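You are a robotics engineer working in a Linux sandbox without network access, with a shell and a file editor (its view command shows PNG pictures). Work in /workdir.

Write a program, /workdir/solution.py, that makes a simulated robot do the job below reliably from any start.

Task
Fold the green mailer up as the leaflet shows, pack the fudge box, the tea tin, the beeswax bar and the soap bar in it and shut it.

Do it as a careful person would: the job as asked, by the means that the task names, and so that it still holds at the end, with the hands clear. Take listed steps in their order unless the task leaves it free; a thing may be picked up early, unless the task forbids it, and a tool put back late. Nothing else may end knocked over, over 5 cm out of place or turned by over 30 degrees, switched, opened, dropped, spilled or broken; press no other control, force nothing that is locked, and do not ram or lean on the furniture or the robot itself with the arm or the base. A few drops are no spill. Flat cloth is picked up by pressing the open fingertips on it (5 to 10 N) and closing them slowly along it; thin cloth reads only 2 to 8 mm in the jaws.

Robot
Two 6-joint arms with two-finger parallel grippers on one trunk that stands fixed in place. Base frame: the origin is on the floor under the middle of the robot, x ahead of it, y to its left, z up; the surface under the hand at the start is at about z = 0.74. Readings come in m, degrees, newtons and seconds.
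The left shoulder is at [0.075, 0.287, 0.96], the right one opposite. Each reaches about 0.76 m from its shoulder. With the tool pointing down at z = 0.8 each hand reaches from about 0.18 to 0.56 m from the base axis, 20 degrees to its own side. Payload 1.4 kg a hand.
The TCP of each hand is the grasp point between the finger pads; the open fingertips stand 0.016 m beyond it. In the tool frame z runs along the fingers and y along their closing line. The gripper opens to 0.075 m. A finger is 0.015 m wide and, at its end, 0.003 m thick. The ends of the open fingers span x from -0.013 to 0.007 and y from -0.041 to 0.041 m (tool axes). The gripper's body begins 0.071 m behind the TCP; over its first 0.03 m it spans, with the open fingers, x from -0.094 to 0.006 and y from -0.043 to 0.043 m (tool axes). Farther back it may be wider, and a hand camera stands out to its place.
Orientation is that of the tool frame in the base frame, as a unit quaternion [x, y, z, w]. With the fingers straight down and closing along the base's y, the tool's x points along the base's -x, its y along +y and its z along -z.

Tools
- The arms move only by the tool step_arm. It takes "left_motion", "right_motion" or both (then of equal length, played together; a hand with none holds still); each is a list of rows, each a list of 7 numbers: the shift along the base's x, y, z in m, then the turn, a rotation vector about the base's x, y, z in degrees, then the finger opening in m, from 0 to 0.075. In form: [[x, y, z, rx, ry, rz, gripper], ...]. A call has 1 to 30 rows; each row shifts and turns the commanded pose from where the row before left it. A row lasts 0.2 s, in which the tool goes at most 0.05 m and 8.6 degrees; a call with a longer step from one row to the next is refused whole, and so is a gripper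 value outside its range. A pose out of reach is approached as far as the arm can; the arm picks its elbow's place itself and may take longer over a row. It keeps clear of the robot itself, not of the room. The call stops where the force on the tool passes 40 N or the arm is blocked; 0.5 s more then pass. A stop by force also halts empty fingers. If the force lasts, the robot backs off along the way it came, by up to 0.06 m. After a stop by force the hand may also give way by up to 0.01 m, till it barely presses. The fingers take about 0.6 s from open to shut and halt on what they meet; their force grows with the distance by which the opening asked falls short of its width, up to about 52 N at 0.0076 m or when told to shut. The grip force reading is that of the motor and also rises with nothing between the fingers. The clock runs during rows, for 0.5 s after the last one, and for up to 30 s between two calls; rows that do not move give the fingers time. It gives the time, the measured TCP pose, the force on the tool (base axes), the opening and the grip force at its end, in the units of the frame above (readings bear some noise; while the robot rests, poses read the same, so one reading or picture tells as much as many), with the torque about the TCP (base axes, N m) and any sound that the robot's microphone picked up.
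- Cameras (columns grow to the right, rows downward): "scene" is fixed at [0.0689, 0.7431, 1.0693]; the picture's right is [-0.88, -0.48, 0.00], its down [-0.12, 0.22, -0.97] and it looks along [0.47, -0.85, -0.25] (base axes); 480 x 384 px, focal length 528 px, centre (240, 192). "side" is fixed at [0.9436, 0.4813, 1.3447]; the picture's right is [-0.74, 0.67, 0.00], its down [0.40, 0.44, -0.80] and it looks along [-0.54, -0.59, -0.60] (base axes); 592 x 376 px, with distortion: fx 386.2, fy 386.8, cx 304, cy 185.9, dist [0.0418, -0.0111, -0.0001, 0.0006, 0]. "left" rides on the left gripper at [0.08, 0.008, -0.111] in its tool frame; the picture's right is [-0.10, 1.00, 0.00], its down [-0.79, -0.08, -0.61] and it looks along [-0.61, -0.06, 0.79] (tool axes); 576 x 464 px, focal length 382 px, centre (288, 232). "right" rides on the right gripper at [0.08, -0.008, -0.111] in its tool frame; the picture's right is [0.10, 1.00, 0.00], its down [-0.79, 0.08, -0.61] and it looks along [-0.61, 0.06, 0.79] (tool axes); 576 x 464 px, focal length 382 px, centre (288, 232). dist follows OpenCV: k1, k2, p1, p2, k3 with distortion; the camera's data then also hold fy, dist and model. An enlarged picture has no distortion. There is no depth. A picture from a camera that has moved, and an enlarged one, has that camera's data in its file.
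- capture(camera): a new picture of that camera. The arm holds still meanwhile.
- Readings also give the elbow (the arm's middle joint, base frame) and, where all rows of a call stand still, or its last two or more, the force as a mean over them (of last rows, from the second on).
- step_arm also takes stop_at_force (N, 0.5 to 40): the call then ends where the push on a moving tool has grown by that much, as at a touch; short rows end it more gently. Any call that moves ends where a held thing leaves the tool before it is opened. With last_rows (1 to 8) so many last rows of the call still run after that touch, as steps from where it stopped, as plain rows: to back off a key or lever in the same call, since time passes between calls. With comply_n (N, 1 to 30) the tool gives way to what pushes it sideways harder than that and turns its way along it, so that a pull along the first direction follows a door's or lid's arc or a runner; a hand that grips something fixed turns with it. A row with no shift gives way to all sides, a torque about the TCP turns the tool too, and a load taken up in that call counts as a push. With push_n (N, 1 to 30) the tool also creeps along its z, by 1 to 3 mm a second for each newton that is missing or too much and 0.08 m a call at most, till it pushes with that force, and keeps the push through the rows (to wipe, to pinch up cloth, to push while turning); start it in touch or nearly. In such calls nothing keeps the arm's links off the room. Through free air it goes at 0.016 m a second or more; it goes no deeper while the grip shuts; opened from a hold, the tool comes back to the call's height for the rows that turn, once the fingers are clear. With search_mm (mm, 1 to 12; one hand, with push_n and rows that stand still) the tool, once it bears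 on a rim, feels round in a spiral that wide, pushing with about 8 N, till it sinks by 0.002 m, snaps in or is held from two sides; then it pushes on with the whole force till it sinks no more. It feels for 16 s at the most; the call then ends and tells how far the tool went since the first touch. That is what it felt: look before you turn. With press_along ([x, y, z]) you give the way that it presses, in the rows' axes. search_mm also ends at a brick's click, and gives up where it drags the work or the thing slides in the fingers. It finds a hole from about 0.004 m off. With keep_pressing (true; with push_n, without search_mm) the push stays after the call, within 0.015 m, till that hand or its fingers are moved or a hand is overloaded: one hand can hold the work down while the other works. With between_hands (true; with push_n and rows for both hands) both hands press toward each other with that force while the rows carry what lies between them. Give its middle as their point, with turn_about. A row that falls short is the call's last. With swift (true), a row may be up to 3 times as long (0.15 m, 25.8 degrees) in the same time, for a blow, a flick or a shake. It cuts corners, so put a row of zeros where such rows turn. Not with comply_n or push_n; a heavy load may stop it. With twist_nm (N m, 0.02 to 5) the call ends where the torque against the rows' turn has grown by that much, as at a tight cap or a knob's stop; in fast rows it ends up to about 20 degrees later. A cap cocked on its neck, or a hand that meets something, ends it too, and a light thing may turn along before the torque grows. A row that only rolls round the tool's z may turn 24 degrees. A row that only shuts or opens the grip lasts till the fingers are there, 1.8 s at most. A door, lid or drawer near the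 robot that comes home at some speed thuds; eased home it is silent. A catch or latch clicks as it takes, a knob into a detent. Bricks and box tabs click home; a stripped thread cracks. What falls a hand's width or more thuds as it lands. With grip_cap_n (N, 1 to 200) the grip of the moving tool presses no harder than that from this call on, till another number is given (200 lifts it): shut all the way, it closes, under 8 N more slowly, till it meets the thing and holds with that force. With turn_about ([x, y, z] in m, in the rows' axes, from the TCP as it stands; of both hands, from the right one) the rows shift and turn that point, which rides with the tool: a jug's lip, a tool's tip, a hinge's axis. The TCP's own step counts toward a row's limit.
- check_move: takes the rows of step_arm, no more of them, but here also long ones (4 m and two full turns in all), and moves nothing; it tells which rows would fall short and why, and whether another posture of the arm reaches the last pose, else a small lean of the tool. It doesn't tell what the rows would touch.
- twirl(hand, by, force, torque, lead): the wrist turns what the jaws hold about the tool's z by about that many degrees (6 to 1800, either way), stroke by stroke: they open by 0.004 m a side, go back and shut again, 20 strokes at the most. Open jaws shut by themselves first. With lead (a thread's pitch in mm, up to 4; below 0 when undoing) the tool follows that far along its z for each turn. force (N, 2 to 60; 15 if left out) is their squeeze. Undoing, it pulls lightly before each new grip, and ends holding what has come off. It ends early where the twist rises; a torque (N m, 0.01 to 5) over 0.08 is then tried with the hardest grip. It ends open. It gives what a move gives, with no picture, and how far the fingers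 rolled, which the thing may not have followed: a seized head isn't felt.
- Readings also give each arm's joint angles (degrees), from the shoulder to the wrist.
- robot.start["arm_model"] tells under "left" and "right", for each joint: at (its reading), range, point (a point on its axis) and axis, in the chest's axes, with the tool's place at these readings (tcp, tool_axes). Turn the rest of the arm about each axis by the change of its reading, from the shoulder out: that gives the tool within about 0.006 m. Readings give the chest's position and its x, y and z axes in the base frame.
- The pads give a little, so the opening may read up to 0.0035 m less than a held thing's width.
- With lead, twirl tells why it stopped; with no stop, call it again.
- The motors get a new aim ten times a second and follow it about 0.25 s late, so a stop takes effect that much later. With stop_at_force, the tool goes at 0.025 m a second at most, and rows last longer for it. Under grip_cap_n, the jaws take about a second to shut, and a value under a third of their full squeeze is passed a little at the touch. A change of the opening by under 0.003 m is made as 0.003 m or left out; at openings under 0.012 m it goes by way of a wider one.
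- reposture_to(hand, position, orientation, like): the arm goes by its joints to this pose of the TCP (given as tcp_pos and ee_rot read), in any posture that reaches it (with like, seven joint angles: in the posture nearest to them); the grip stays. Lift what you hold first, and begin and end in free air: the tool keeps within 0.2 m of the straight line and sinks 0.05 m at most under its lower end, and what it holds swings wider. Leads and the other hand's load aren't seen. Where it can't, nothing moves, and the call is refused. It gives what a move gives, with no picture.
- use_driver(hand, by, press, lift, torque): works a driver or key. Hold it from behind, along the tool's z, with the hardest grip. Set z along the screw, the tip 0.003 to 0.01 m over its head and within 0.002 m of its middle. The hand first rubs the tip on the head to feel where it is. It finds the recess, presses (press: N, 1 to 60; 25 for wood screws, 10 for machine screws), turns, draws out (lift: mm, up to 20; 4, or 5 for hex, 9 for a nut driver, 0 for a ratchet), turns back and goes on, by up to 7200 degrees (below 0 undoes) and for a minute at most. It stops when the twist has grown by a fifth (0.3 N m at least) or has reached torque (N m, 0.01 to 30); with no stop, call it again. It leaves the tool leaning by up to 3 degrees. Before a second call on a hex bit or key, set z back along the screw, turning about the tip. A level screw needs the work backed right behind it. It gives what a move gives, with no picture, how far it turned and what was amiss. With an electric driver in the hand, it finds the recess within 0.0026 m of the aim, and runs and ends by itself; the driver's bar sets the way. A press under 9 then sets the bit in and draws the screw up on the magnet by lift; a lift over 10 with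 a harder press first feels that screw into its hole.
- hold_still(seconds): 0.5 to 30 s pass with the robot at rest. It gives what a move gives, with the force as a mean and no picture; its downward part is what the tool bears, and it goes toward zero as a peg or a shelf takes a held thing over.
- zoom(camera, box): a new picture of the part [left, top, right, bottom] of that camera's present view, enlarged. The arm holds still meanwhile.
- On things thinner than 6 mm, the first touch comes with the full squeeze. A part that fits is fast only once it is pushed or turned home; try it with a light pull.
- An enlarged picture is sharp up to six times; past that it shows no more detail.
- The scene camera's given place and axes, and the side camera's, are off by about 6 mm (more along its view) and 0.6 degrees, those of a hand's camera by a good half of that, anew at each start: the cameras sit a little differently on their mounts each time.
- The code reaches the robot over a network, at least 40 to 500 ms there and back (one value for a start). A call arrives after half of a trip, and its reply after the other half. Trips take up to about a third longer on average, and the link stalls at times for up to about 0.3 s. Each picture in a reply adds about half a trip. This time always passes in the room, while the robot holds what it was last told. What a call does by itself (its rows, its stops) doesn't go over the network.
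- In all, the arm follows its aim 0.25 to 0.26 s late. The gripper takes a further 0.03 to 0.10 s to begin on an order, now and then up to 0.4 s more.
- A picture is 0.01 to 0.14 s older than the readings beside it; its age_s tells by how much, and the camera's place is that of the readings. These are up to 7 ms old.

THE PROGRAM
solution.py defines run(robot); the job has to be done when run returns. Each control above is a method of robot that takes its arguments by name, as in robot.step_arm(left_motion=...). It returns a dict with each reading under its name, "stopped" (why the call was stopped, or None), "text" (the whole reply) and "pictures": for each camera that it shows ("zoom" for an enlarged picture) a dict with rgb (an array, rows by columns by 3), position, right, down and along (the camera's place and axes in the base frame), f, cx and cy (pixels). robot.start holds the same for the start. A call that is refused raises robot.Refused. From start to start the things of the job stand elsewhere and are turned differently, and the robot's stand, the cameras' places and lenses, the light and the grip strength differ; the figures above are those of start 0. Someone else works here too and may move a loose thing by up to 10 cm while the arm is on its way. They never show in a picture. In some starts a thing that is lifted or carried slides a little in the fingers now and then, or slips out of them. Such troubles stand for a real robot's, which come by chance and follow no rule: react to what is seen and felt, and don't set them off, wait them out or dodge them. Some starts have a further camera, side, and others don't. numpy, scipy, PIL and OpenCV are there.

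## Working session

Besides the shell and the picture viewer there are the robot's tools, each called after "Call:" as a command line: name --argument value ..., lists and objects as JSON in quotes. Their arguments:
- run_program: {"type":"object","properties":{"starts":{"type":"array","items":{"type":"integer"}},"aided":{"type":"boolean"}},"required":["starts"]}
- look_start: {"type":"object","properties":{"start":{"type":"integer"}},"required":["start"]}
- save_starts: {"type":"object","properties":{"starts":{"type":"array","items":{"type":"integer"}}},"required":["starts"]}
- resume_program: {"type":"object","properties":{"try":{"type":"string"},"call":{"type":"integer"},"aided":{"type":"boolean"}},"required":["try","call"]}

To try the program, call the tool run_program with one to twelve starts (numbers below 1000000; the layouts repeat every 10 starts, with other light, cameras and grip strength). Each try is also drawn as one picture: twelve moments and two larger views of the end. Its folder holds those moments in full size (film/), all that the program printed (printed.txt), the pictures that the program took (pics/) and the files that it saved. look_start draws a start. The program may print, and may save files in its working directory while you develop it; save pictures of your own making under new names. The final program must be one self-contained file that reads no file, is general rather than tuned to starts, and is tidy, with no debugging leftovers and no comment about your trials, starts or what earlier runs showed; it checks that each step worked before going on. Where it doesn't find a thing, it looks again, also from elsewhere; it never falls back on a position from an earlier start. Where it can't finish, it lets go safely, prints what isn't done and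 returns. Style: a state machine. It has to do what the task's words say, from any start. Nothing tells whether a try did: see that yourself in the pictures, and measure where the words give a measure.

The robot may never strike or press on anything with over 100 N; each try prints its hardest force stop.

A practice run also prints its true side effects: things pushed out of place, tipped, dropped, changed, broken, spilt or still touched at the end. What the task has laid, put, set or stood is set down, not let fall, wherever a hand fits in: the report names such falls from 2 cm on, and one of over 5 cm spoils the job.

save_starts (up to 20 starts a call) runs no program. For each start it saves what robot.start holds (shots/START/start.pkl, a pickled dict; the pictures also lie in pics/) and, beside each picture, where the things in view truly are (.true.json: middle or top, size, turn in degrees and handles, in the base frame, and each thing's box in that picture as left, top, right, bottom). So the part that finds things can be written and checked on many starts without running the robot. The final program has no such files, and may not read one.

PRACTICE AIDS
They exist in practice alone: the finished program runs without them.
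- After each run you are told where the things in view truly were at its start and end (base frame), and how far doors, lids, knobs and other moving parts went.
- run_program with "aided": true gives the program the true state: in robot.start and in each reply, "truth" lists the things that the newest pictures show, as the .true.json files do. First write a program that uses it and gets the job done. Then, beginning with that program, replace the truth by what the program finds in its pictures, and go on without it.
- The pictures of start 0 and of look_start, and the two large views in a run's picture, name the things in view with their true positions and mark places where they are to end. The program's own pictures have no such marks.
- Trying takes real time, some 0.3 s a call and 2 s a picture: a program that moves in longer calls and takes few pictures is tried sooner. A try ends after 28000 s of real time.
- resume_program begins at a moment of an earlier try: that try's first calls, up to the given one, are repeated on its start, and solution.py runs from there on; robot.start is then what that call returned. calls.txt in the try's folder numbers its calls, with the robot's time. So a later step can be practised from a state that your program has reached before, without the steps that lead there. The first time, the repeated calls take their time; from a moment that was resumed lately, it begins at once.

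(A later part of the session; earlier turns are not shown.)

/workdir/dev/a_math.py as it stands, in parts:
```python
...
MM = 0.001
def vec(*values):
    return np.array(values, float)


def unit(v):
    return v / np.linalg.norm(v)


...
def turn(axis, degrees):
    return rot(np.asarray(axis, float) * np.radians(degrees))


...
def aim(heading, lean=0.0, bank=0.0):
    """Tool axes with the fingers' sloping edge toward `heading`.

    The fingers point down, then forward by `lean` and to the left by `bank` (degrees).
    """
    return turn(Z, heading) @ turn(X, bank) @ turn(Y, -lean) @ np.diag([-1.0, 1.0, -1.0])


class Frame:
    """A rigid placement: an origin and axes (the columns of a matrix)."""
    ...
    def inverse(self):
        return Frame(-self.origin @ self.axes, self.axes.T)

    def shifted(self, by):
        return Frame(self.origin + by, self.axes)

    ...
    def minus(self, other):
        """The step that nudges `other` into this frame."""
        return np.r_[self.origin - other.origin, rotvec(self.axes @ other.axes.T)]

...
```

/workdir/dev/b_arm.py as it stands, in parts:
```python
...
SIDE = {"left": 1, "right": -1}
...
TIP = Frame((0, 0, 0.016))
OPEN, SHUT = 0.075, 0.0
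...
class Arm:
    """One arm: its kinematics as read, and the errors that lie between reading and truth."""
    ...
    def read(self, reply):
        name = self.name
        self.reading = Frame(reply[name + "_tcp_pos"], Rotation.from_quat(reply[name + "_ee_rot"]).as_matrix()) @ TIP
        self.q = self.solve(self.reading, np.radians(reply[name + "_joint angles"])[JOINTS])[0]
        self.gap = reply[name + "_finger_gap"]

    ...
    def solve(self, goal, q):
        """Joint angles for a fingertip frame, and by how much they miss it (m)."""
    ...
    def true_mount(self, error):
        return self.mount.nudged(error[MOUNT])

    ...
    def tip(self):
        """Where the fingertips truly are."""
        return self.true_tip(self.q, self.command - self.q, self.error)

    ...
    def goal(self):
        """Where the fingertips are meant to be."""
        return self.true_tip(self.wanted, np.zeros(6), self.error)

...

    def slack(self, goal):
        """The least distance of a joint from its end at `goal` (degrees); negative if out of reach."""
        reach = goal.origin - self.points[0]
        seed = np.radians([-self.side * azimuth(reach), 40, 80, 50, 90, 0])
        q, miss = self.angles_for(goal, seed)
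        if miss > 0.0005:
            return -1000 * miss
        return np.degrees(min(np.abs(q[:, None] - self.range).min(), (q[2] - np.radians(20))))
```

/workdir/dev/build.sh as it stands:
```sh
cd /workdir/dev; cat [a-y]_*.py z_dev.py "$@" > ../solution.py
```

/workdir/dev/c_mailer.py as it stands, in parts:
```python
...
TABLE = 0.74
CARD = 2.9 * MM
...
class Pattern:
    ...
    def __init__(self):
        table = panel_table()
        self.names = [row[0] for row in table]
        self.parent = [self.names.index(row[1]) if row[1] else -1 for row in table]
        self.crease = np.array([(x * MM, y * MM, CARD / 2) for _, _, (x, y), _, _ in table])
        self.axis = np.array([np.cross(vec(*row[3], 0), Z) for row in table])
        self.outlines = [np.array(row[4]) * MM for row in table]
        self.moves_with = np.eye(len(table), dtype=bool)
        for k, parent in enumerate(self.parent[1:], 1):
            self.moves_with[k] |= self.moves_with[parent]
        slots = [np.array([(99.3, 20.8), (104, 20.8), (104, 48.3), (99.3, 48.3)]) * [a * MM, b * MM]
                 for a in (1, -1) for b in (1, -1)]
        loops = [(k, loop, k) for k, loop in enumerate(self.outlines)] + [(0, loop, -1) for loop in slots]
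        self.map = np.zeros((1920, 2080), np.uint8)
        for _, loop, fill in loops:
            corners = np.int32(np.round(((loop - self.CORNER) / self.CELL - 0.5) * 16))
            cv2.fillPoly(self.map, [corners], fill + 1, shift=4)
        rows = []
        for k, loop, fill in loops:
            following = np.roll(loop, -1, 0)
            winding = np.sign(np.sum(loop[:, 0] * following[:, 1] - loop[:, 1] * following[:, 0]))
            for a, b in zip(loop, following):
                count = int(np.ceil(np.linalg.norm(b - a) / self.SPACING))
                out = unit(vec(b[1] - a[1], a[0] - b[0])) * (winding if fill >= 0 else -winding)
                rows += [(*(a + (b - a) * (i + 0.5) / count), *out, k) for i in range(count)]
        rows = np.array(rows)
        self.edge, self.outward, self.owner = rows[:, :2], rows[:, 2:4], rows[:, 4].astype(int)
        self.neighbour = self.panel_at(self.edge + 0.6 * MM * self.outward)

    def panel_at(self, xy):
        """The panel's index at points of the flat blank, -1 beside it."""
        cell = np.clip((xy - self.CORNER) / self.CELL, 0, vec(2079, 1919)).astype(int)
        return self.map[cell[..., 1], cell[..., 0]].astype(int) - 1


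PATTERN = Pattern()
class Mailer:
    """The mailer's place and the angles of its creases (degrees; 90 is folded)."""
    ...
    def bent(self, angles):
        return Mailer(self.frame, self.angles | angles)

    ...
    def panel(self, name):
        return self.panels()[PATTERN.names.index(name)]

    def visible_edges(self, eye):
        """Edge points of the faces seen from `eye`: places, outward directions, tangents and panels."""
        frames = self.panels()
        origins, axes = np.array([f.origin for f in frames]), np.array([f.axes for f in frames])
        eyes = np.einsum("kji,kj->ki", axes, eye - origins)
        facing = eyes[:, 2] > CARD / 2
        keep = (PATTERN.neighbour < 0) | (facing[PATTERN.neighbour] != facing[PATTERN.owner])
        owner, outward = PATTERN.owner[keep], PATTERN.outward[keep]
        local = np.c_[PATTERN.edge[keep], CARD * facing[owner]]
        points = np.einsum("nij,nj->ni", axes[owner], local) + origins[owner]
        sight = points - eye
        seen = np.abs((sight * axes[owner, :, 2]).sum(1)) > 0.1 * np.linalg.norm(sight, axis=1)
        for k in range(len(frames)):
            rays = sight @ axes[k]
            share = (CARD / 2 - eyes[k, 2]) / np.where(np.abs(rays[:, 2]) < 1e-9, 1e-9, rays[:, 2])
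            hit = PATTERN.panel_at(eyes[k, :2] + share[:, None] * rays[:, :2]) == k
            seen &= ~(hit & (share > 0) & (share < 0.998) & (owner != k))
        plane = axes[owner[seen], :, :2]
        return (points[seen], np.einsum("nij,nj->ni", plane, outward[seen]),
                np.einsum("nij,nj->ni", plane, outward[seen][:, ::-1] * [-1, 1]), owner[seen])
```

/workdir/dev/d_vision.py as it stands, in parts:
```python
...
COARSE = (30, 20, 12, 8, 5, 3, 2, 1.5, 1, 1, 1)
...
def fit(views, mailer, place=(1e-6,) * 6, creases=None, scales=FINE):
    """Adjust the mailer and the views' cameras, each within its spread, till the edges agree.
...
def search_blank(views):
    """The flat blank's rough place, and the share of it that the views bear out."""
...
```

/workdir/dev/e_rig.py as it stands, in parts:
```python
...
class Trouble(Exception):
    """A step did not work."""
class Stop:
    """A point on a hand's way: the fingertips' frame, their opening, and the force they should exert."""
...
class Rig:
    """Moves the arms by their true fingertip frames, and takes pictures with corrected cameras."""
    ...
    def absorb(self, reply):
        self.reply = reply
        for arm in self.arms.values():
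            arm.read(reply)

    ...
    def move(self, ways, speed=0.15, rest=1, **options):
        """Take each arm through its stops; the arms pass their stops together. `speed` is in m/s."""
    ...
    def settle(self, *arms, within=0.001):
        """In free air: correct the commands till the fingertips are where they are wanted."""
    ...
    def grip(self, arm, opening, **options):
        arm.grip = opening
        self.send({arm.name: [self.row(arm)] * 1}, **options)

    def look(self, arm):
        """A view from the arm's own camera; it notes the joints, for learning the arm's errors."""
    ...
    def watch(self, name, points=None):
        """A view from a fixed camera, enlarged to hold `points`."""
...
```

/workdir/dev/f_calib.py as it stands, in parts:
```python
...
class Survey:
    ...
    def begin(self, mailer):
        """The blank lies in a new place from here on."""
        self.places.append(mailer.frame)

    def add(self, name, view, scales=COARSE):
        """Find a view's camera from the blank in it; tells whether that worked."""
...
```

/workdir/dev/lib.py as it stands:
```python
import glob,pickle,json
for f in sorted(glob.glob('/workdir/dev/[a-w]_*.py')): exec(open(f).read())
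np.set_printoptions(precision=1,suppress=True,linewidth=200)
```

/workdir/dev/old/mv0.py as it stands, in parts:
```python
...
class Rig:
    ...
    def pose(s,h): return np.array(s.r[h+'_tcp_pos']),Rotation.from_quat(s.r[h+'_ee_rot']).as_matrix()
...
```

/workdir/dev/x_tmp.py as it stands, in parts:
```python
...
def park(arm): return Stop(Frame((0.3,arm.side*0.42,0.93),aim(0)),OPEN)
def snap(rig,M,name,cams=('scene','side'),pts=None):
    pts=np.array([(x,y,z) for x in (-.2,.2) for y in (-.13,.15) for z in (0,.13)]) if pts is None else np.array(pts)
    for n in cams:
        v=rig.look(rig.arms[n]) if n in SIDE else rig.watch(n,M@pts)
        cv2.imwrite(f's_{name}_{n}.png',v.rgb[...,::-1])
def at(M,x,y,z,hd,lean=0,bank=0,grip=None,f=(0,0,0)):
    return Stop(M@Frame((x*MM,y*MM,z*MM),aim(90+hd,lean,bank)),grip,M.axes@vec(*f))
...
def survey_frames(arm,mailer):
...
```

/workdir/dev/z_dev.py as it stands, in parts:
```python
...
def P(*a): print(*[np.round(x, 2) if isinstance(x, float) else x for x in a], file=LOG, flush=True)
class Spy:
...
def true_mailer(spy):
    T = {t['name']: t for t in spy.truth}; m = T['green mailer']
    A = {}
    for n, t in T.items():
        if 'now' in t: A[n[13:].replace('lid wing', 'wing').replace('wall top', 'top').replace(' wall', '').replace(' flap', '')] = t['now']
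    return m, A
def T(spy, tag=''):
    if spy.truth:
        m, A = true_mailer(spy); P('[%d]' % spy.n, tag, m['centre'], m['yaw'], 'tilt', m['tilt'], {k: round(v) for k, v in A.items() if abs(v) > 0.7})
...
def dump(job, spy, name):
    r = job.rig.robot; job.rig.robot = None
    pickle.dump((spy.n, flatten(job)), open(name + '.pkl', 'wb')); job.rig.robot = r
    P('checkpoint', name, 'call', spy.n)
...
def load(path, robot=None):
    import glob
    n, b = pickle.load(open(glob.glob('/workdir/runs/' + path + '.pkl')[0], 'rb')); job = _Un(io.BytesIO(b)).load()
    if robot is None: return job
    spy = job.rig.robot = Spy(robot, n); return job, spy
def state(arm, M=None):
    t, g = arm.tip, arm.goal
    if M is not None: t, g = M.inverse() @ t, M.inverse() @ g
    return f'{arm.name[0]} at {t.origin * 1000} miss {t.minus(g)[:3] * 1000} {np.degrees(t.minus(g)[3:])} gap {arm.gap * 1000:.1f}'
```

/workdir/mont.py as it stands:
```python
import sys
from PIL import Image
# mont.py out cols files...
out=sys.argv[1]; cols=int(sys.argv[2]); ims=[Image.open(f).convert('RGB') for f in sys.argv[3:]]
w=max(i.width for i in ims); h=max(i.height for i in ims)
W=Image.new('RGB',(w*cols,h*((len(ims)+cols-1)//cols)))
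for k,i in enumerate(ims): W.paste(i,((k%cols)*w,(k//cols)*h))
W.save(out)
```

```bash
cd /workdir/runs; cat 014*/log.txt
```

```text
-12 0 0.08  | tip 29 blank 15 lag -3 | tip 37 blank 15 lag -7 | tip 31 blank 15 lag 2 | tip 36 blank 14 lag -1
-4 0 0.08  | tip 34 blank 16 lag -3 | tip 30 blank 14 lag -2 | tip 35 blank 14 lag -2 | tip 34 blank 10 lag -2
0 0 0.08  | tip 28 blank 15 lag 1 | tip 29 blank 13 lag 0 | tip 35 blank 15 lag -3 | tip 34 blank 9 lag -3
4 0 0.08  | tip 28 blank 15 lag 5 | tip 31 blank 13 lag -1 | tip 30 blank 15 lag -2 | tip 32 blank 9 lag -2
12 0 0.08  | tip 26 blank 15 lag 11 | tip 30 blank 15 lag -1 | tip 28 blank 14 lag -4 | tip 33 blank 10 lag -1
30 0 0.08  | tip 34 blank 21 lag 6 | tip 45 blank 3 lag -15 | tip 35 blank 17 lag -3 | tip 40 blank 12 lag -5
0 0 0  | tip 29 blank 16 lag 2 | tip 29 blank 12 lag 1 | tip 31 blank 16 lag 0 | tip 34 blank 13 lag -5
0 15 0  | tip 27 blank 15 lag 5 | tip 34 blank 14 lag -5 | tip 31 blank 17 lag 0 | tip 33 blank 16 lag 2
0 40 0  | tip 28 blank 16 lag -1 | tip 34 blank 21 lag -4 | tip 31 blank 18 lag 3 | tip 29 blank 16 lag 2
```

```bash
cd /workdir/dev; cat > /tmp/t.py <<'E'
exec(open('/workdir/dev/lib.py').read())
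np.set_printoptions(precision=2)
for s in range(10):
    st=pickle.load(open(f'/workdir/shots/{s}/start.pkl','rb'))
    print(s,[(n,np.array(p['position']),round(p['f']),p['rgb'].shape[:2]) for n,p in st['pictures'].items() if n not in SIDE], st['left_tcp_pos'],st['right_tcp_pos'], st['chest position'])
ys,xs=np.nonzero(PATTERN.map); p=np.c_[xs,ys]*PATTERN.CELL+PATTERN.CORNER; g=p.mean(0); print(g*1000,np.linalg.norm(p-g,axis=1).mean(),len(p)*PATTERN.CELL**2)
a=Arm('right',st); print(a.mount.origin*1000,a.mount.axes)
for z in (.9,.95,1,1.05,1.1):
    print(z,[[round(a.slack(Frame((x,-.15,z),aim(0,l)))) for x in (.25,.3,.35,.4)] for l in (-15,0,15)])
E
python3 /tmp/t.py
```

```text
0 [('scene', array([0.07, 0.74, 1.07]), 528, (384, 480)), ('side', array([0.94, 0.48, 1.34]), 386, (376, 592))] [0.2599, 0.0837, 0.989] [0.3651, -0.2228, 0.9522] [-0.0001, -0.0001, 0.9601]
1 [('scene', array([0.28, 0.99, 1.08]), 451, (384, 480)), ('side', array([-0.17,  1.31,  1.86]), 512, (376, 592))] [0.3087, 0.2488, 0.9513] [0.27, -0.043, 0.9848] [0.0001, -0.0, 0.96]
2 [('scene', array([0.05, 0.88, 1.13]), 482, (384, 480)), ('side', array([1.04, 0.32, 1.5 ]), 402, (376, 592))] [0.3205, 0.2334, 0.9513] [0.3224, -0.0814, 0.9515] [0.0001, 0.0, 0.96]
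3 [('scene', array([0.05, 1.26, 1.14]), 528, (384, 480)), ('side', array([ 0.13, -0.42,  1.69]), 418, (376, 592))] [0.2897, 0.2635, 1.013] [0.3816, -0.4407, 0.9495] [-0.0001, -0.0, 0.96]
4 [('scene', array([0.07, 1.19, 1.12]), 528, (384, 480)), ('side', array([ 0.28, -0.66,  1.55]), 377, (376, 592))] [0.3132, 0.12, 0.9524] [0.253, -0.099, 1.0202] [0.0001, -0.0, 0.9601]
5 [('scene', array([-0.1 , -0.71,  1.29]), 528, (384, 480)), ('side', array([ 1.2 , -0.15,  1.57]), 509, (376, 592))] [0.3178, 0.5382, 0.9533] [0.2586, -0.0857, 1.012] [-0.0, 0.0, 0.96]
6 [('scene', array([0.31, 1.08, 1.34]), 528, (384, 480)), ('side', array([0.9 , 0.2 , 1.65]), 374, (376, 592))] [0.3216, 0.0839, 0.9529] [0.2759, -0.5776, 0.9542] [-0.0003, -0.0001, 0.96]
7 [('scene', array([0.27, 0.94, 1.1 ]), 502, (384, 480)), ('side', array([-0.19,  0.98,  1.57]), 512, (376, 592))] [0.3028, 0.1425, 0.9834] [0.3077, -0.1313, 0.9527] [-0.0, -0.0001, 0.96]
8 [('scene', array([-0.05,  0.88,  1.13]), 415, (384, 480)), ('side', array([0.82, 0.62, 1.57]), 339, (376, 592))] [0.3118, 0.2407, 0.9825] [0.2704, -0.0278, 0.9533] [-0.0002, -0.0001, 0.9599]
9 [('scene', array([0.03, 0.82, 1.26]), 528, (384, 480)), ('side', array([ 0.42, -0.46,  1.67]), 335, (376, 592))] [0.3466, 0.1908, 0.952] [0.3266, -0.0746, 0.9524] [-0.0001, -0.0001, 0.9598]
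[-0.03 66.56] 0.15014840307656188 0.1472483125
[  78.45   -8.18 -126.64] [[ 0.1  -0.79 -0.61]
 [ 1.    0.08  0.06]
 [-0.   -0.61  0.79]]
0.9 [[16, 12, 6, -22], [27, 26, 23, 18], [37, 39, 39, 37]]
0.95 [[5, 1, -31, -177], [16, 15, 12, 6], [26, 28, 28, 26]]
1 [[-37, -67, -203, -173], [4, 3, -1, -46], [14, 16, 16, 14]]
1.05 [[-144, -236, -275, -202], [-47, -60, -114, -204], [3, 5, 4, 1]]
1.1 [[-319, -300, -238, -215], [-265, -266, -249, -174], [-59, -55, -77, -133]]
```

```bash
cd /workdir/dev; cat > g_place.py <<'E'


# ---------------------------------------------------------------- shoving the blank into place
# Points of the table's plane are complex numbers here, and so are turns.

CENTROID, GYRATION = 0.0666j, 0.17
# Places on the blank's right half where a finger can push (mm), and the way each edge faces (degrees).
PUSH_SPOTS = [(35, -129.5, -90), (85, -129.5, -90), (135, -125, -87), (166.5, -98, 0), (210, -62.5, -87), (238.5, 0, 0),
              (210, 62.5, 87), (166.5, 98, 0), (143, 174, -29), (150.3, 210, 0), (130, 241.2, 70.5), (92, 283, 0),
              (15, 315.8, 90), (55, 315.8, 90)]


def flat(point):
    return point[..., 0] + 1j * point[..., 1]


def upright(point, height):
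    return vec(point.real, point.imag, height)


class Shover:
    """Plans pushes on the flat blank's edges. Each push turns the blank about a fixed centre."""

    def __init__(self, rig):
        self.rig = rig
        rows = []
        for x, y, facing in PUSH_SPOTS + [(-x, y, 180 - facing) for x, y, facing in PUSH_SPOTS]:
            spot, inward = (x + 1j * y) * MM, -np.exp(1j * np.radians(facing))
            for slant in (-12, 0, 12):
                force = inward * np.exp(1j * np.radians(slant))
                rate = ((spot - CENTROID).conjugate() * force).imag / GYRATION ** 2 + 1e-6
                pivot = CENTROID + 1j * force / rate
                for length in (0.008, 0.016, 0.028, 0.045, 0.07, 0.1, 0.14):
                    rows.append((spot, inward, pivot, np.sign(rate) * length / abs(spot - pivot)))
        self.spot, self.inward, self.pivot, angle = np.array(rows).T
        self.angle = angle.real
        self.hull = flat(cv2.convexHull(np.float32(PATTERN.edge))[:, 0])

    def after(self, place, facing, share, pushes=slice(None)):
        """Where the blank lies, and how it is turned, after a share of the pushes."""
        spin = np.exp(1j * self.angle[pushes] * share)
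        return place + facing * self.pivot[pushes] * (1 - spin), facing * spin

    def plan(self, frame, target, obstacles):
        """The first of the few pushes that bring the blank nearest to the target."""
        place, facing = np.array([flat(frame.origin)]), np.array([flat(frame.axes[:, 0])])
        extent = (place + facing * self.hull).real
        near, far = min(extent.min() - 0.003, 0.16), max(extent.max() + 0.003, target.origin[0] + 0.335)
        shoulders = np.array([flat(arm.points[0]) for arm in self.rig.arms.values()])
        first, best = None, (np.inf, None)
        for depth in range(5):
            allowed = np.abs(self.angle) < 0.7
            for share in (0, 0.5, 1):
                places, facings = self.after(place[:, None], facing[:, None], share)
                finger = places + facings * self.spot
                reach = np.abs(finger[..., None] - shoulders).min(-1)
                extent = (places[..., None] + facings[..., None] * self.hull).real
                allowed = allowed & (finger.real > target.origin[0] - 0.04) & (reach < 0.53) & (extent.min(-1) > near)
                allowed &= (extent.max(-1) < far) & (places.real > min(target.origin[0] - 0.02, frame.origin[0] - 0.003))
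            cost = (np.abs(places - flat(target.origin)) + 0.25 * np.abs(np.angle(facings / flat(target.axes[:, 0]))))
            for obstacle in obstacles:
                local = (obstacle - places) / facings
                cost += 0.1 * np.clip(1 - PATTERN.distance(np.stack([local.real, local.imag], -1)) / 0.06, 0, 1)
            cost = np.where(allowed, cost, np.inf).ravel()
            order = np.argsort(cost)[:min(3000, allowed.sum())]
            cells = np.c_[places.real.ravel()[order] / 0.012, places.imag.ravel()[order] / 0.012, np.angle(facings.ravel()[order]) / 0.08]
            order = order[np.sort(np.unique(cells.round(), axis=0, return_index=True)[1])[:60]]
            if not len(order):
                break
            first = order if first is None else first[order // len(self.angle)]
            place, facing = places.ravel()[order], facings.ravel()[order]
            best = min(best, (cost[order[0]] + 0.008 * depth, first[0]))
        if best[1] is None:
            raise Trouble("no edge of the blank can be reached")
        return best[1]

    def shove(self, frame, push):
        """Carry out a push; returns the arm and where the blank should now lie."""
        rig, poses = self.rig, [self.after(flat(frame.origin), flat(frame.axes[:, 0]), share, push) for share in np.linspace(0, 1, 5)]
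        place, facing = poses[2]
        middle = upright(place + facing * self.spot[push], TABLE)
        arm = min(rig.arms.values(), key=lambda arm: np.linalg.norm(arm.points[0] - middle))
        along = 1j * self.inward[push]
        along *= np.sign((facing * along / flat(middle - arm.points[0])).real)

        def finger(pose, back, height):
            point = upright(pose[0] + pose[1] * (self.spot[push] - back * self.inward[push]), TABLE + height)
            return Frame(point, arm.outreach(point) @ aim(np.angle(pose[1] * along, deg=True)))

        rig.move({arm: [Stop(finger(poses[0], 0.014, 0.08), SHUT), Stop(finger(poses[0], 0.014, 0.012))]}, 0.2)
        rig.settle(arm, within=0.002)
        rig.move({arm: [Stop(finger(poses[0], 0.014, 0), force=-2 * Z)]
                  + [Stop(finger(pose, 0.0025, 0), force=-2 * Z) for pose in poses]
                  + [Stop(finger(poses[-1], 0.0025, 0), force=-2 * Z), Stop(finger(poses[-1], 0.012, 0.01))]}, 0.06, rest=0)
        rig.move({arm: Stop(finger(poses[-1], 0.012, 0.08))}, 0.2, rest=0)
        return arm, Frame(upright(poses[-1][0], TABLE), turn(Z, np.angle(poses[-1][1], deg=True)))
E
python3 - <<'E'
import re
s=open('/workdir/dev/b_arm.py').read()
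s=s.replace('''    def slack(self, goal):''','''    def outreach(self, point):
        """The tilt that a downward tool needs to reach a point on the table."""
        radial = (point - self.points[0]) * vec(1, 1, 0)
        return turn(np.cross(unit(radial), Z), max(0, np.linalg.norm(radial) - 0.46) / 0.004)

    def slack(self, goal):''')
open('/workdir/dev/b_arm.py','w').write(s)
s=open('/workdir/dev/c_mailer.py').read()
s=s.replace('''        self.neighbour = self.panel_at(self.edge + 0.6 * MM * self.outward)
''','''        self.neighbour = self.panel_at(self.edge + 0.6 * MM * self.outward)
        self.tree = cKDTree(self.edge[::4])

    def distance(self, xy):
        """How far points lie beside the flat blank."""
        return np.where(self.panel_at(xy) < 0, self.tree.query(xy, distance_upper_bound=0.2)[0], 0)
''')
open('/workdir/dev/c_mailer.py','w').write(s)
E
cat > /tmp/t.py <<'E'
exec(open('/workdir/dev/lib.py').read())
import time
class Rb: pass
edges=[.21,.25,.20,.26,.31,.25,.25,.21,.21,.27]
rng=np.random.default_rng(0)
for s in range(14):
    r=Rb(); r.start=pickle.load(open(f'/workdir/shots/{s%10}/start.pkl','rb')); rig=Rig(r); sh=Shover(rig)
    m=[t for t in json.load(open(f'/workdir/shots/{s%10}/pics/000_scene.true.json'))['things'] if t['name']=='green mailer'][0]
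    f=Frame((*m['centre'][:2],TABLE),turn(Z,m['yaw'] if s<10 else [90,30,60,120][s-10])); tg=Frame((max(edges[s%10]+.08,.36),0,TABLE),turn(Z,-90)); out=f'{s} '
    for k in range(10):
        e=f.minus(tg); out+=f'({e[0]*1000:.0f} {e[1]*1000:.0f} {np.degrees(e[5]):.0f})'
        if np.linalg.norm(e[:2])<0.015 and abs(e[5])<0.07: break
        t=time.time()
        try: p=sh.plan(f,tg,[])
        except Trouble as ex: out+=str(ex); break
        dt=time.time()-t; pl,fc=sh.after(flat(f.origin),flat(f.axes[:,0]),1,p); f=Frame(upright(pl,TABLE),turn(Z,np.angle(fc,deg=True))); out+=f' [{sh.spot[p].real*1000:.0f},{sh.spot[p].imag*1000:.0f}] '
    print(out,round(dt,2))
E
python3 /tmp/t.py
```

```text
0 (93 0 -57) [-166,-98] (27 -47 -35) [-166,-98] (2 -79 -24) [150,210] (6 -70 -20) [150,210] (-1 -3 -1) 0.12
1 (48 135 18) [239,0] (22 204 5) [-166,98] (5 64 6) [210,62] (-13 69 -2) [-239,0] (1 -1 0) 0.14
2 (3 98 -24) [150,210] (5 132 -14) [-239,0] (-11 7 0) 0.13
3 (38 118 10) [-166,98] (35 -23 11) [210,62] (5 -5 -0) 0.14
4 (43 -10 -21) [-210,62] (-2 -30 -5) [166,98] (7 1 0) 0.13
5 (53 2 -13) [-210,62] (13 -7 3) 0.13
6 (104 -91 66) [166,-98] (51 -68 50) [166,-98] (-9 -13 28) [-150,210] (6 -61 7) [239,0] (2 2 -0) 0.13
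7 (87 59 -61) [-166,-98] (20 -16 -41) [-166,-98] (-19 -59 -26) [150,210] (-16 -26 -16) [150,210] (-3 -0 0) 0.14
8 (44 123 -15) [-166,98] (-19 -3 -14) [143,174] (1 12 -2) 0.14
9 (68 58 -124) [-130,241] (76 126 -110) [-55,316] (89 208 -92) [35,-130] (59 99 -76) [92,283] (76 98 -60) [-166,-98] (8 40 -39) [-166,-98] (-17 3 -29) [150,210] (7 35 -6) [-239,0] (0 3 -0) 0.14
10 (93 0 180) [-210,62] (141 40 -157) [210,-62] (85 29 -135) [-130,241] (104 112 -125) [135,-125] (66 21 -109) [-55,316] (77 104 -91) [35,-130] (55 26 -79) [92,283] (79 25 -57) [-166,-98] (14 -37 -36) [-239,0] (-19 -76 -26) [150,210]  0.13
11 (48 135 120) [130,241] (48 40 101) [15,316] (61 -66 87) [-92,283] (84 -62 64) [166,-98] (13 -9 43) [166,-98] (-20 55 29) [-150,210] (5 23 7) [-150,210] (-0 2 0) 0.13
12 (3 98 150) [210,62] (25 39 127) [130,241] (36 -55 108) [55,316] (46 -138 90) [-35,-130] (46 -7 81) [-92,283] (70 -5 59) [166,-98] (20 25 43) [166,-98] (-17 77 28) [-150,210] (-15 9 8) [-143,174] (0 3 1) 0.14
13 (38 118 -150) [166,-98] (55 48 -164) [-210,62] (96 89 -141) [-130,241] (116 132 -132) [135,-125] (68 46 -115) [-55,316] (89 127 -97) [35,-130] (49 21 -81) [92,283] (74 42 -59) [-166,-98] (7 -17 -38) [-166,-98] (-20 -47 -27) [150,210]  0.14
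```

```bash
cd /workdir/dev; sed -i 's/^def park.*/def park(arm): return Stop(Frame((0.3,arm.side*0.25,0.975),aim(0,5)),OPEN)/' x_tmp.py; cat > e4.py <<'E'
def run(robot):
    job,spy=load('011*/cal',robot); rig=job.rig; L,R=rig.left,rig.right; sv=job.survey; sv.places.pop()
    rig.move({a:park(a) for a in rig.arms.values()},0.2)
    pts=lambda m:m.frame@np.c_[PATTERN.edge,0*PATTERN.owner]
    def find():
        vs=[rig.watch('scene')]
        m,score=search_blank(vs); m,sh,_=fit(vs,m,(.02,.02,1e-6,1e-6,1e-6,.2),scales=COARSE); T(spy,f'seen {m.frame.origin*1000} {m.frame.yaw:.1f} {score:.2f} {sh[0]:.2f}'); return m
    sh=Shover(rig); tg=Frame((0.36,-0.0,TABLE),turn(Z,-90)); m=find()
    for k in range(8):
        e=m.frame.minus(tg)
        if np.linalg.norm(e[:2])<0.015 and abs(e[5])<0.06: break
        p=sh.plan(m.frame,tg,[0.4+0.282j,0.587+0.245j,0.293-0.324j]); arm,f=sh.shove(m.frame,p); P('pred',sh.spot[p],f.origin*1000,f.yaw)
        rig.move({arm:park(arm)},0.2); m=find()
    sv.begin(m)
    for n in rig.fixed: sv.add(n,rig.watch(n,pts(m)))
    for arm in rig.arms.values():
        for f in survey_frames(arm,m)[3:8]:
            rig.move({arm:Stop(f)},0.2,rest=2); rig.settle(arm,within=0.002)
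            v=rig.look(arm); f0=v.frame; ok=sv.add(arm.name,v); e=(v.frame@arm.true_mount(arm.error).inverse()).minus(f0@arm.true_mount(arm.error).inverse())
            P('    ',ok,'pred err',e[:3]*1000,np.degrees(e[3:])); m=sv.solve()
        rig.move({arm:park(arm)},0.2)
    P(m.frame.origin*1000,m.frame.yaw); T(spy); job.mailer=m
    dump(job,spy,'cal')
E
sh build.sh e4.py
```

```text
(no output)
```

Call:
resume_program --try "011_start0" --call 69 --aided true

```text
start 0: the program ran to its end; ended at 332 s after 111 calls; force stops 0; side effects: none; picture: runs/015_start0/film.png
truly, at the start (base frame, m): green mailer middle [0.453, 0.0, 0.741], turned -147.0 degrees; fudge box middle [0.4, 0.282, 0.749], turned -10.0 degrees; green mailer inside top [0.455, -0.003, 0.743], turned -147.0 degrees; tea tin middle [0.587, 0.245, 0.749], turned 179.0 degrees; beeswax bar middle [0.386, -0.454, 0.748], turned -100.0 degrees; soap bar middle [0.293, -0.324, 0.749], turned 179.0 degrees; green mailer right back ear middle [0.393, -0.154, 0.741], turned to 0.0 degrees (shut 90.0, open 0.0); green mailer right lid wing middle [0.459, -0.23, 0.741], turned to 0.0 degrees (shut 90.0, open 0.0); green mailer right inner wall middle [0.278, -0.114, 0.741], turned to 0.0 degrees (shut 90.0, open 0.0); green mailer right wall top middle [0.306, -0.095, 0.741], turned to 0.0 degrees (shut 90.0, open 0.0); green mailer right front ear middle [0.287, 0.007, 0.741], turned to -0.0 degrees (shut 90.0, open 0.0); green mailer right outer wall middle [0.335, -0.076, 0.741], turned to 0.0 degrees (shut 90.0, open 0.0); green mailer front wall middle [0.399, 0.082, 0.741], turned to 0.0 degrees (shut 90.0, open 0.0); green mailer back wall middle [0.506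, -0.082, 0.741], turned to -0.0 degrees (shut 90.0, open 0.0); green mailer lid middle [0.559, -0.162, 0.741], turned to 0.0 degrees (shut 90.0, open 0.0); green mailer tuck flap middle [0.61, -0.24, 0.741], turned to -0.0 degrees (shut 90.0, open 0.0)
truly, at the end (base frame, m): green mailer middle [0.351, -0.024, 0.742], turned -94.0 degrees; fudge box middle [0.4, 0.282, 0.749], turned -10.0 degrees; green mailer inside top [0.355, -0.024, 0.743], turned -94.0 degrees; tea tin middle [0.587, 0.245, 0.749], turned 179.0 degrees; beeswax bar middle [0.386, -0.454, 0.748], turned -100.0 degrees; soap bar middle [0.294, -0.33, 0.749], turned -173.0 degrees; green mailer right inner wall middle [0.338, -0.232, 0.742], turned to 0.0 degrees (shut 90.0, open 0.0); green mailer right wall top middle [0.34, -0.198, 0.742], turned to 0.0 degrees (shut 90.0, open 0.0); green mailer right outer wall middle [0.342, -0.163, 0.742], turned to -0.0 degrees (shut 90.0, open 0.0); green mailer right front ear middle [0.246, -0.152, 0.742], turned to 0.0 degrees (shut 90.0, open 0.0); green mailer left inner wall middle [0.364, 0.185, 0.742], turned to 0.0 degrees (shut 90.0, open 0.0); green mailer left wall top middle [0.362, 0.151, 0.742], turned to -0.0 degrees (shut 90.0, open 0.0); green mailer left front ear middle [0.263, 0.117, 0.742], turned to 0.2 degrees (shut 90.0, open 0.0); green mailer right back ear middle [0.439, -0.164, 0.742], turned to 0.0 degrees (shut 90.0, open 0.0); green mailer left outer wall middle [0.359, 0.116, 0.742], turned to 0.0 degrees (shut 90.0, open 0.0); green mailer left back ear middle [0.456, 0.105, 0.742], turned to 0.0 degrees (shut 90.0, open 0.0)
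truly, parts that move: green mailer right back ear turns from 90 (shut) to 0 (open) degrees: 0 at the start, 0 to 0 on the way, 0 at the end; green mailer right lid wing turns from 90 (shut) to 0 (open) degrees: 0 at the start, 0 to 0.1 on the way, 0.1 at the end; green mailer right inner wall turns from 90 (shut) to 0 (open) degrees: 0 at the start, 0 to 0 on the way, 0 at the end; green mailer right wall top turns from 90 (shut) to 0 (open) degrees: 0 at the start, 0 to 0 on the way, 0 at the end; green mailer right front ear turns from 90 (shut) to 0 (open) degrees: -0 at the start, -0 to -0 on the way, 0 at the end; green mailer right outer wall turns from 90 (shut) to 0 (open) degrees: 0 at the start, 0 to 0 on the way, -0 at the end; green mailer front wall turns from 90 (shut) to 0 (open) degrees: 0 at the start, 0 to 0 on the way, 0 at the end; green mailer back wall turns from 90 (shut) to 0 (open) degrees: -0 at the start, -0 to -0 on the way, -0 at the end
```

```bash
cd /workdir/runs; cat 015*/log.txt
```

```text
[71] seen [403.9  -9.6 740. ] -143.2 0.97 0.39 [0.404, -0.016, 0.742] -143.0 tilt 0 {}
pred (-0.1665-0.098j) [343.6 -75.1 740. ] -122.05
[76] seen [349.9 -74.  740. ] -124.9 0.93 0.34 [0.349, -0.08, 0.742] -125.0 tilt 0 {}
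pred (0.15030000000000002+0.21j) [370.4 -28.5 740. ] -103.57
[82] seen [364.8 -31.6 740. ] -107.5 0.98 0.37 [0.364, -0.037, 0.742] -108.0 tilt 0 {}
pred (0.15030000000000002+0.21j) [370.1  -7.1 740. ] -96.88
[89] seen [368.4 -13.5 740. ] -99.9 0.97 0.39 [0.367, -0.019, 0.742] -100.0 tilt 0 {}
pred (-0.21+0.0625j) [349.7 -21.1 740. ] -92.5
[96] seen [352.4 -18.5 740. ] -93.6 0.98 0.38 [0.351, -0.024, 0.742] -94.0 tilt 0 {}
pred (0.14300000000000002+0.17400000000000002j) [357.5 -16.  740. ] -90.9
[101] seen [352.3 -18.5 740. ] -93.6 0.98 0.38 [0.351, -0.024, 0.742] -94.0 tilt 0 {}
pred (0.14300000000000002+0.17400000000000002j) [357.5 -16.  740. ] -90.9
[109] seen [352.3 -18.5 740. ] -93.6 0.98 0.38 [0.351, -0.024, 0.742] -94.0 tilt 0 {}
pred (0.14300000000000002+0.17400000000000002j) [357.5 -16.  740. ] -90.91
[114] seen [352.3 -18.5 740. ] -93.6 0.98 0.38 [0.351, -0.024, 0.742] -94.0 tilt 0 {}
pred (0.14300000000000002+0.17400000000000002j) [357.5 -16.  740. ] -90.89
[120] seen [352.3 -18.5 740. ] -93.6 0.98 0.38 [0.351, -0.024, 0.742] -94.0 tilt 0 {}
     True pred err [1.2 2.2 0.6] [ 0.3 -0.2  0.4]
   [126] left hand out of reach, approached as far as the arm can: row 11 (row 11: the arm would meet the other arm; short by 0.012 m and 4.0 degrees)
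   [128] left hand out of reach, approached as far as the arm can: row 1 (row 1: the arm would meet the other arm; short by 0.003 m and 1.0 degrees)
     True pred err [-2.   2.2 -1. ] [0.7 0.2 0.1]
     True pred err [-0.1 -0.3 -1. ] [-0.  -0.2  0.1]
     True pred err [ 0.5 -0.2  0.5] [0.  0.1 0.2]
   [144] left hand out of reach, approached as far as the arm can: row 9 (row 9: joint 4 at its end (1 is at the shoulder); short by 0.003 m and 2.0 degrees)
     True pred err [-1.  -0.9 -0.4] [ 0.5  0.  -0.5]
     True pred err [-0.3 -0.3 -0.4] [-0.3 -0.2 -0.1]
   [156] right hand out of reach, approached as far as the arm can: row 12 (row 12: the arm would meet the other arm; short by 0.015 m and 5.0 degrees)
     True pred err [ 5.1 -3.3 -2.7] [-0.7 -0.2 -0.1]
     True pred err [-1.1 -1.2 -2.2] [-0.1  0.2 -0. ]
     True pred err [ 0.5  0.4 -0.4] [-0.1 -0.5 -0. ]
     True pred err [-1.1  2.1  0.1] [-0.1  0.2  0.5]
[351.8 -18.9 740. ] -93.52
[180]  [0.351, -0.024, 0.742] -94.0 tilt 0 {}
checkpoint cal call 180
```

```bash
cd /workdir/dev; python3 - <<'E'
s=open('/workdir/dev/c_mailer.py').read()
s=s.replace('''    def visible_edges(self, eye):''','''    def flap(self, name, angle=None):
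        """A flap's frame, at its own angle or another: x along its crease, y out across it, z off its inner face."""
        k = PATTERN.names.index(name)
        lying = Frame(PATTERN.crease[k], np.c_[PATTERN.axis[k], np.cross(Z, PATTERN.axis[k]), Z])
        return self.bent({} if angle is None else {name: angle}).panel(name) @ lying

    def visible_edges(self, eye):''')
open('/workdir/dev/c_mailer.py','w').write(s)
E
cat >> x_tmp.py <<'E'
def tm(spy,job,old=None):
    """Mailer from truth, in the robot's own frame."""
    m,A=true_mailer(spy); o=job.off
    job.angles=getattr(job,'angles',{})|A
    return Mailer(Frame((m['centre'][0]+o[0],m['centre'][1]+o[1],TABLE),turn(Z,m['yaw']+o[2])),job.angles)
def resume(path,robot):
    job,spy=load(path,robot)
    if not hasattr(job,'off'):
        m,A=true_mailer(spy); f=job.mailer.frame; job.off=(f.origin[0]-m['centre'][0],f.origin[1]-m['centre'][1],f.yaw-m['yaw'])
    rig=job.rig
    def go(ways,v=0.06,tag='',**k):
        rig.move(ways,v,**k); m=tm(spy,job)
        T(spy,tag+' '+' ; '.join(state(a,m.frame)+f" F {m.frame.axes.T@spy.last[a.name+'_ft_force']}" for a in ways)); return m
    return job,spy,rig,rig.left,rig.right,go
def lifter(m,name,s,r,th,b,hd,lean,gap,back=0,up=0,f=(0,0),down=0):
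    base,F=m.flap(name,0),m.flap(name,th); A=base.axes@turn(X,-b); p=F@vec(s*MM,(r+back)*MM,-CARD/2)+up*MM*Z
    return Stop(Frame(p-A[:,1]*gap/2,A@aim(hd,lean)),gap,F.axes@vec(0,-f[0],f[1])-down*Z)
def pinch(m,name,s,r,th,hd,lean,grip=None,f=(0,0,0)):
    return Stop(m.flap(name,th)@Frame((s*MM,r*MM,0),turn(X,-90)@aim(hd,lean)),grip,f)
E
cat > e6.py <<'E'
def run(robot):
    job,spy,rig,L,R,go=resume('015*/cal',robot); m=tm(spy,job); M=m.frame
    go({L:[at(M,10,35,80,-90,15,grip=.06),at(M,10,35,12,-90,15)]},0.2); rig.settle(L)
    go({L:at(M,10,35,4,-90,15,f=(0,0,-18))})
    lf=lambda th,**k:lifter(m,'front',-25,63.2,th,14,0,15,.04,**k)
    go({R:[lf(0,back=6,up=70),lf(0,back=6,up=10)]},0.2); rig.settle(R)
    go({R:[lf(0,back=6,down=2),lf(0,f=(5,0),down=2)]},0.04)
    for th in (6,15,30,45,60): go({R:lf(th,f=(5,2.5))},0.04,th)
    snap(rig,M,'a',('scene','side'))
    m=go({R:[lf(45,back=3),lf(35,back=12,up=15)]}); th=m.angles['front']
    go({L:[Stop(L.tip.shifted(0.05*Z)),park(L)]},0.2)
    pn=lambda r,th,**k:pinch(m,'front',-40,r,th,0,15,**k)
    go({R:[pn(75,th,grip=.03)]},0.15); rig.settle(R); go({R:[pn(35,th)]})
    snap(rig,M,'b',('scene','side'))
    dump(job,spy,'a')
    for top in (90,110,125,140):
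        rig.grip(R,0.0); go({R:[pn(35,a,f=(0,0,-3)) for a in np.linspace(th,top,7)]},0.06,top)
        if top==125: snap(rig,M,'c',('scene','side'))
        est=top-12-.16*top; m=go({R:[pn(35,a,f=(0,0,-1)) for a in np.linspace(top,est,4)]},0.06,est)
        rig.grip(R,0.03); m=go({R:pn(35,est)},tag='free'); th=m.angles['front']; go({R:pn(35,th)})
E
sh build.sh e6.py
```

```text
(no output)
```

Call:
resume_program --try "015_start0" --call 180 --aided true

```text
start 0: the program crashed; ended at 356 s after 13 calls; force stops 0; side effects: gift mailer is still touched; picture: runs/016_start0/film.png
truly, at the start (base frame, m): green mailer middle [0.453, 0.0, 0.741], turned -147.0 degrees; fudge box middle [0.4, 0.282, 0.749], turned -10.0 degrees; green mailer inside top [0.455, -0.003, 0.743], turned -147.0 degrees; tea tin middle [0.587, 0.245, 0.749], turned 179.0 degrees; beeswax bar middle [0.386, -0.454, 0.748], turned -100.0 degrees; soap bar middle [0.293, -0.324, 0.749], turned 179.0 degrees; green mailer right back ear middle [0.393, -0.154, 0.741], turned to 0.0 degrees (shut 90.0, open 0.0); green mailer right lid wing middle [0.459, -0.23, 0.741], turned to 0.0 degrees (shut 90.0, open 0.0); green mailer right inner wall middle [0.278, -0.114, 0.741], turned to 0.0 degrees (shut 90.0, open 0.0); green mailer right wall top middle [0.306, -0.095, 0.741], turned to 0.0 degrees (shut 90.0, open 0.0); green mailer right front ear middle [0.287, 0.007, 0.741], turned to -0.0 degrees (shut 90.0, open 0.0); green mailer right outer wall middle [0.335, -0.076, 0.741], turned to 0.0 degrees (shut 90.0, open 0.0); green mailer front wall middle [0.399, 0.082, 0.741], turned to 0.0 degrees (shut 90.0, open 0.0); green mailer back wall middle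 [0.506, -0.082, 0.741], turned to -0.0 degrees (shut 90.0, open 0.0); green mailer lid middle [0.559, -0.162, 0.741], turned to 0.0 degrees (shut 90.0, open 0.0); green mailer tuck flap middle [0.61, -0.24, 0.741], turned to -0.0 degrees (shut 90.0, open 0.0)
truly, at the end (base frame, m): green mailer middle [0.351, -0.024, 0.741], turned -94.0 degrees; fudge box middle [0.4, 0.282, 0.749], turned -10.0 degrees; green mailer inside top [0.355, -0.024, 0.743], turned -94.0 degrees; tea tin middle [0.587, 0.245, 0.749], turned 179.0 degrees; beeswax bar middle [0.386, -0.454, 0.748], turned -100.0 degrees; soap bar middle [0.294, -0.33, 0.749], turned -173.0 degrees; green mailer back wall middle [0.449, -0.03, 0.741], turned to 0.0 degrees (shut 90.0, open 0.0); green mailer front wall middle [0.253, -0.018, 0.742], turned to 0.0 degrees (shut 90.0, open 0.0); green mailer left outer wall middle [0.36, 0.116, 0.742], turned to 0.0 degrees (shut 90.0, open 0.0); green mailer right front ear middle [0.246, -0.152, 0.742], turned to 0.0 degrees (shut 90.0, open 0.0); green mailer right outer wall middle [0.342, -0.163, 0.741], turned to 0.0 degrees (shut 90.0, open 0.0); green mailer left back ear middle [0.456, 0.105, 0.742], turned to 0.0 degrees (shut 90.0, open 0.0); green mailer right back ear middle [0.439, -0.164, 0.742], turned to 0.0 degrees (shut 90.0, open 0.0); green mailer left wall top middle [0.362, 0.151, 0.742], turned to -0.0 degrees (shut 90.0, open 0.0); green mailer left front ear middle [0.263, 0.117, 0.742], turned to 0.2 degrees (shut 90.0, open 0.0); green mailer lid middle [0.545, -0.036, 0.741], turned to -0.0 degrees (shut 90.0, open 0.0)
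truly, parts that move: green mailer right back ear turns from 90 (shut) to 0 (open) degrees: 0 at the start, 0 to 0 on the way, 0 at the end; green mailer right lid wing turns from 90 (shut) to 0 (open) degrees: 0 at the start, 0 to 0.1 on the way, 0.1 at the end; green mailer right inner wall turns from 90 (shut) to 0 (open) degrees: 0 at the start, 0 to 0 on the way, 0 at the end; green mailer right wall top turns from 90 (shut) to 0 (open) degrees: 0 at the start, 0 to 0 on the way, 0 at the end; green mailer right front ear turns from 90 (shut) to 0 (open) degrees: -0 at the start, -0 to -0 on the way, 0 at the end; green mailer right outer wall turns from 90 (shut) to 0 (open) degrees: 0 at the start, 0 to 0 on the way, 0 at the end; green mailer front wall turns from 90 (shut) to 0 (open) degrees: 0 at the start, 0 to 0 on the way, 0 at the end; green mailer back wall turns from 90 (shut) to 0 (open) degrees: -0 at the start, -0 to -0 on the way, 0 at the end
Traceback (most recent call last):
  File "solution.py", line 942, in run
    for th in (6,15,30,45,60): go({R:lf(th,f=(5,2.5))},0.04,th)
                               ~~^^^^^^^^^^^^^^^^^^^^^^^^^^^^^^
  File "solution.py", line 874, in go
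    T(spy,tag+' '+' ; '.join(state(a,m.frame)+f" F {m.frame.axes.T@spy.last[a.name+'_ft_force']}" for a in ways)); return m
          ~~~^~~~
TypeError: unsupported operand type(s) for +: 'int' and 'str'
```

```bash
cd /workdir/runs; cat 016*/log.txt; python3 ../mont.py /tmp/m.png 2 016*/s_*.png
```

```text
[181]  l at [5.6 8.2 8.5] miss [ -4.4 -26.8  -3.5] [-7.1  2.4  7.6] gap 59.6 F [1.9 2.9 2.2] [0.351, -0.024, 0.741] -94.0 tilt 0 {}
[186]  l at [-8.4 14.7  3.2] miss [-18.4 -20.2  -0.8] [-4.4  4.4  6.4] gap 59.2 F [ 3.   0.6 21.3] [0.351, -0.024, 0.741] -94.0 tilt 0 {}
   [187] right hand out of reach, approached as far as the arm can: row 16 (row 16: the arm would meet the robot's body; short by 0.013 m and 4.0 degrees)
[187]  r at [  45.9 -113.5   83.9] miss [20.7  2.9 69.1] [-2.8 -0.3 -3.3] gap 39.9 F [0.1 1.2 2.3] [0.351, -0.024, 0.741] -94.0 tilt 0 {}
   [192] right hand out of reach, approached as far as the arm can: row 1 (row 1: the arm would meet the robot's body; short by 0.008 m and 1.0 degrees)
[192]  r at [  57.3 -121.3   69.6] miss [ 32.1 -10.9  64.8] [-1.7 -3.1 -1.8] gap 39.9 F [-0.4  0.5  1.9] [0.351, -0.024, 0.741] -94.0 tilt 0 {}
Traceback (most recent call last):
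  File "/workdir/runs/../mont.py", line 4, in <module>
    out=sys.argv[1]; cols=int(sys.argv[2]); ims=[Image.open(f).convert('RGB') for f in sys.argv[3:]]
                                                 ~~~~~~~~~~^^^
    fp = builtins.open(filename, "rb")
FileNotFoundError: [Errno 2] No such file or directory: '016*/s_*.png'
```

```bash
cd /workdir/dev; cat >> x_tmp.py <<'E'
def probe(spy,arm,frames):
    rows=[]; last=arm.sent
    for f in frames:
        st=(f@TIP.inverse()).minus(last@TIP.inverse()); last=f; rows.append([*map(float,st[:3]),*map(float,np.degrees(st[3:])),arm.grip])
    return spy.robot.check_move(**{arm.name+'_motion':rows})
E
cat > e7.py <<'E'
def run(robot):
    spy=Spy(robot); rig=Rig(spy); L,R=rig.left,rig.right
    rig.move({L:Stop(Frame((0.3,0.5,0.95),aim(0))),R:Stop(Frame((0.35,-0.1,0.9),aim(0)),.04)},0.25)
    first=True
    for y in (-0.04,-0.2):
      for hd,lean,bank in ((90,0,0),(90,15,-14),(90,15,-35),(90,15,-55),(0,0,0),(0,30,0)):
        out=[]
        for z in (0.745,0.79):
            lo,hi=0.1,0.42
            for k in range(6):
                x=(lo+hi)/2; r=probe(spy,R,[Frame((0.4,y,z),aim(hd,lean,bank)),Frame((x,y,z),aim(hd,lean,bank))])
                if first: P(r); first=False
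                t=r['text']
                if 'row 2' in t: lo=x; why=t
                else: hi=x
            out.append(f"z{z} x>{hi:.3f} {'body' if 'body' in why else why[-150:]}")
        P(y,hd,lean,bank,out)
    f=Frame((0.35,-0.15,0.85),aim(20,10)); q=R.solve(f,R.q)[0]; t=f@TIP.inverse()
    r=spy.reposture_to(hand='right',position=list(t.origin),orientation=list(Rotation.from_matrix(t.axes).as_quat()),like=list(np.degrees(np.insert(q,2,0))))
    rig.absorb(r); P(r['time_s'],np.degrees(R.q-q),R.reading.minus(f)*1000)
    R.sent=f; R.wanted=q; R.command=q
    for d in (0.03*X,-0.03*X,0.03*Z,-0.03*Z):
        rig.move({R:Stop(R.goal.shifted(d))},0.1,rest=2); P(np.degrees(R.q-R.command),state(R))
E
sh build.sh e7.py
```

```text
(no output)
```

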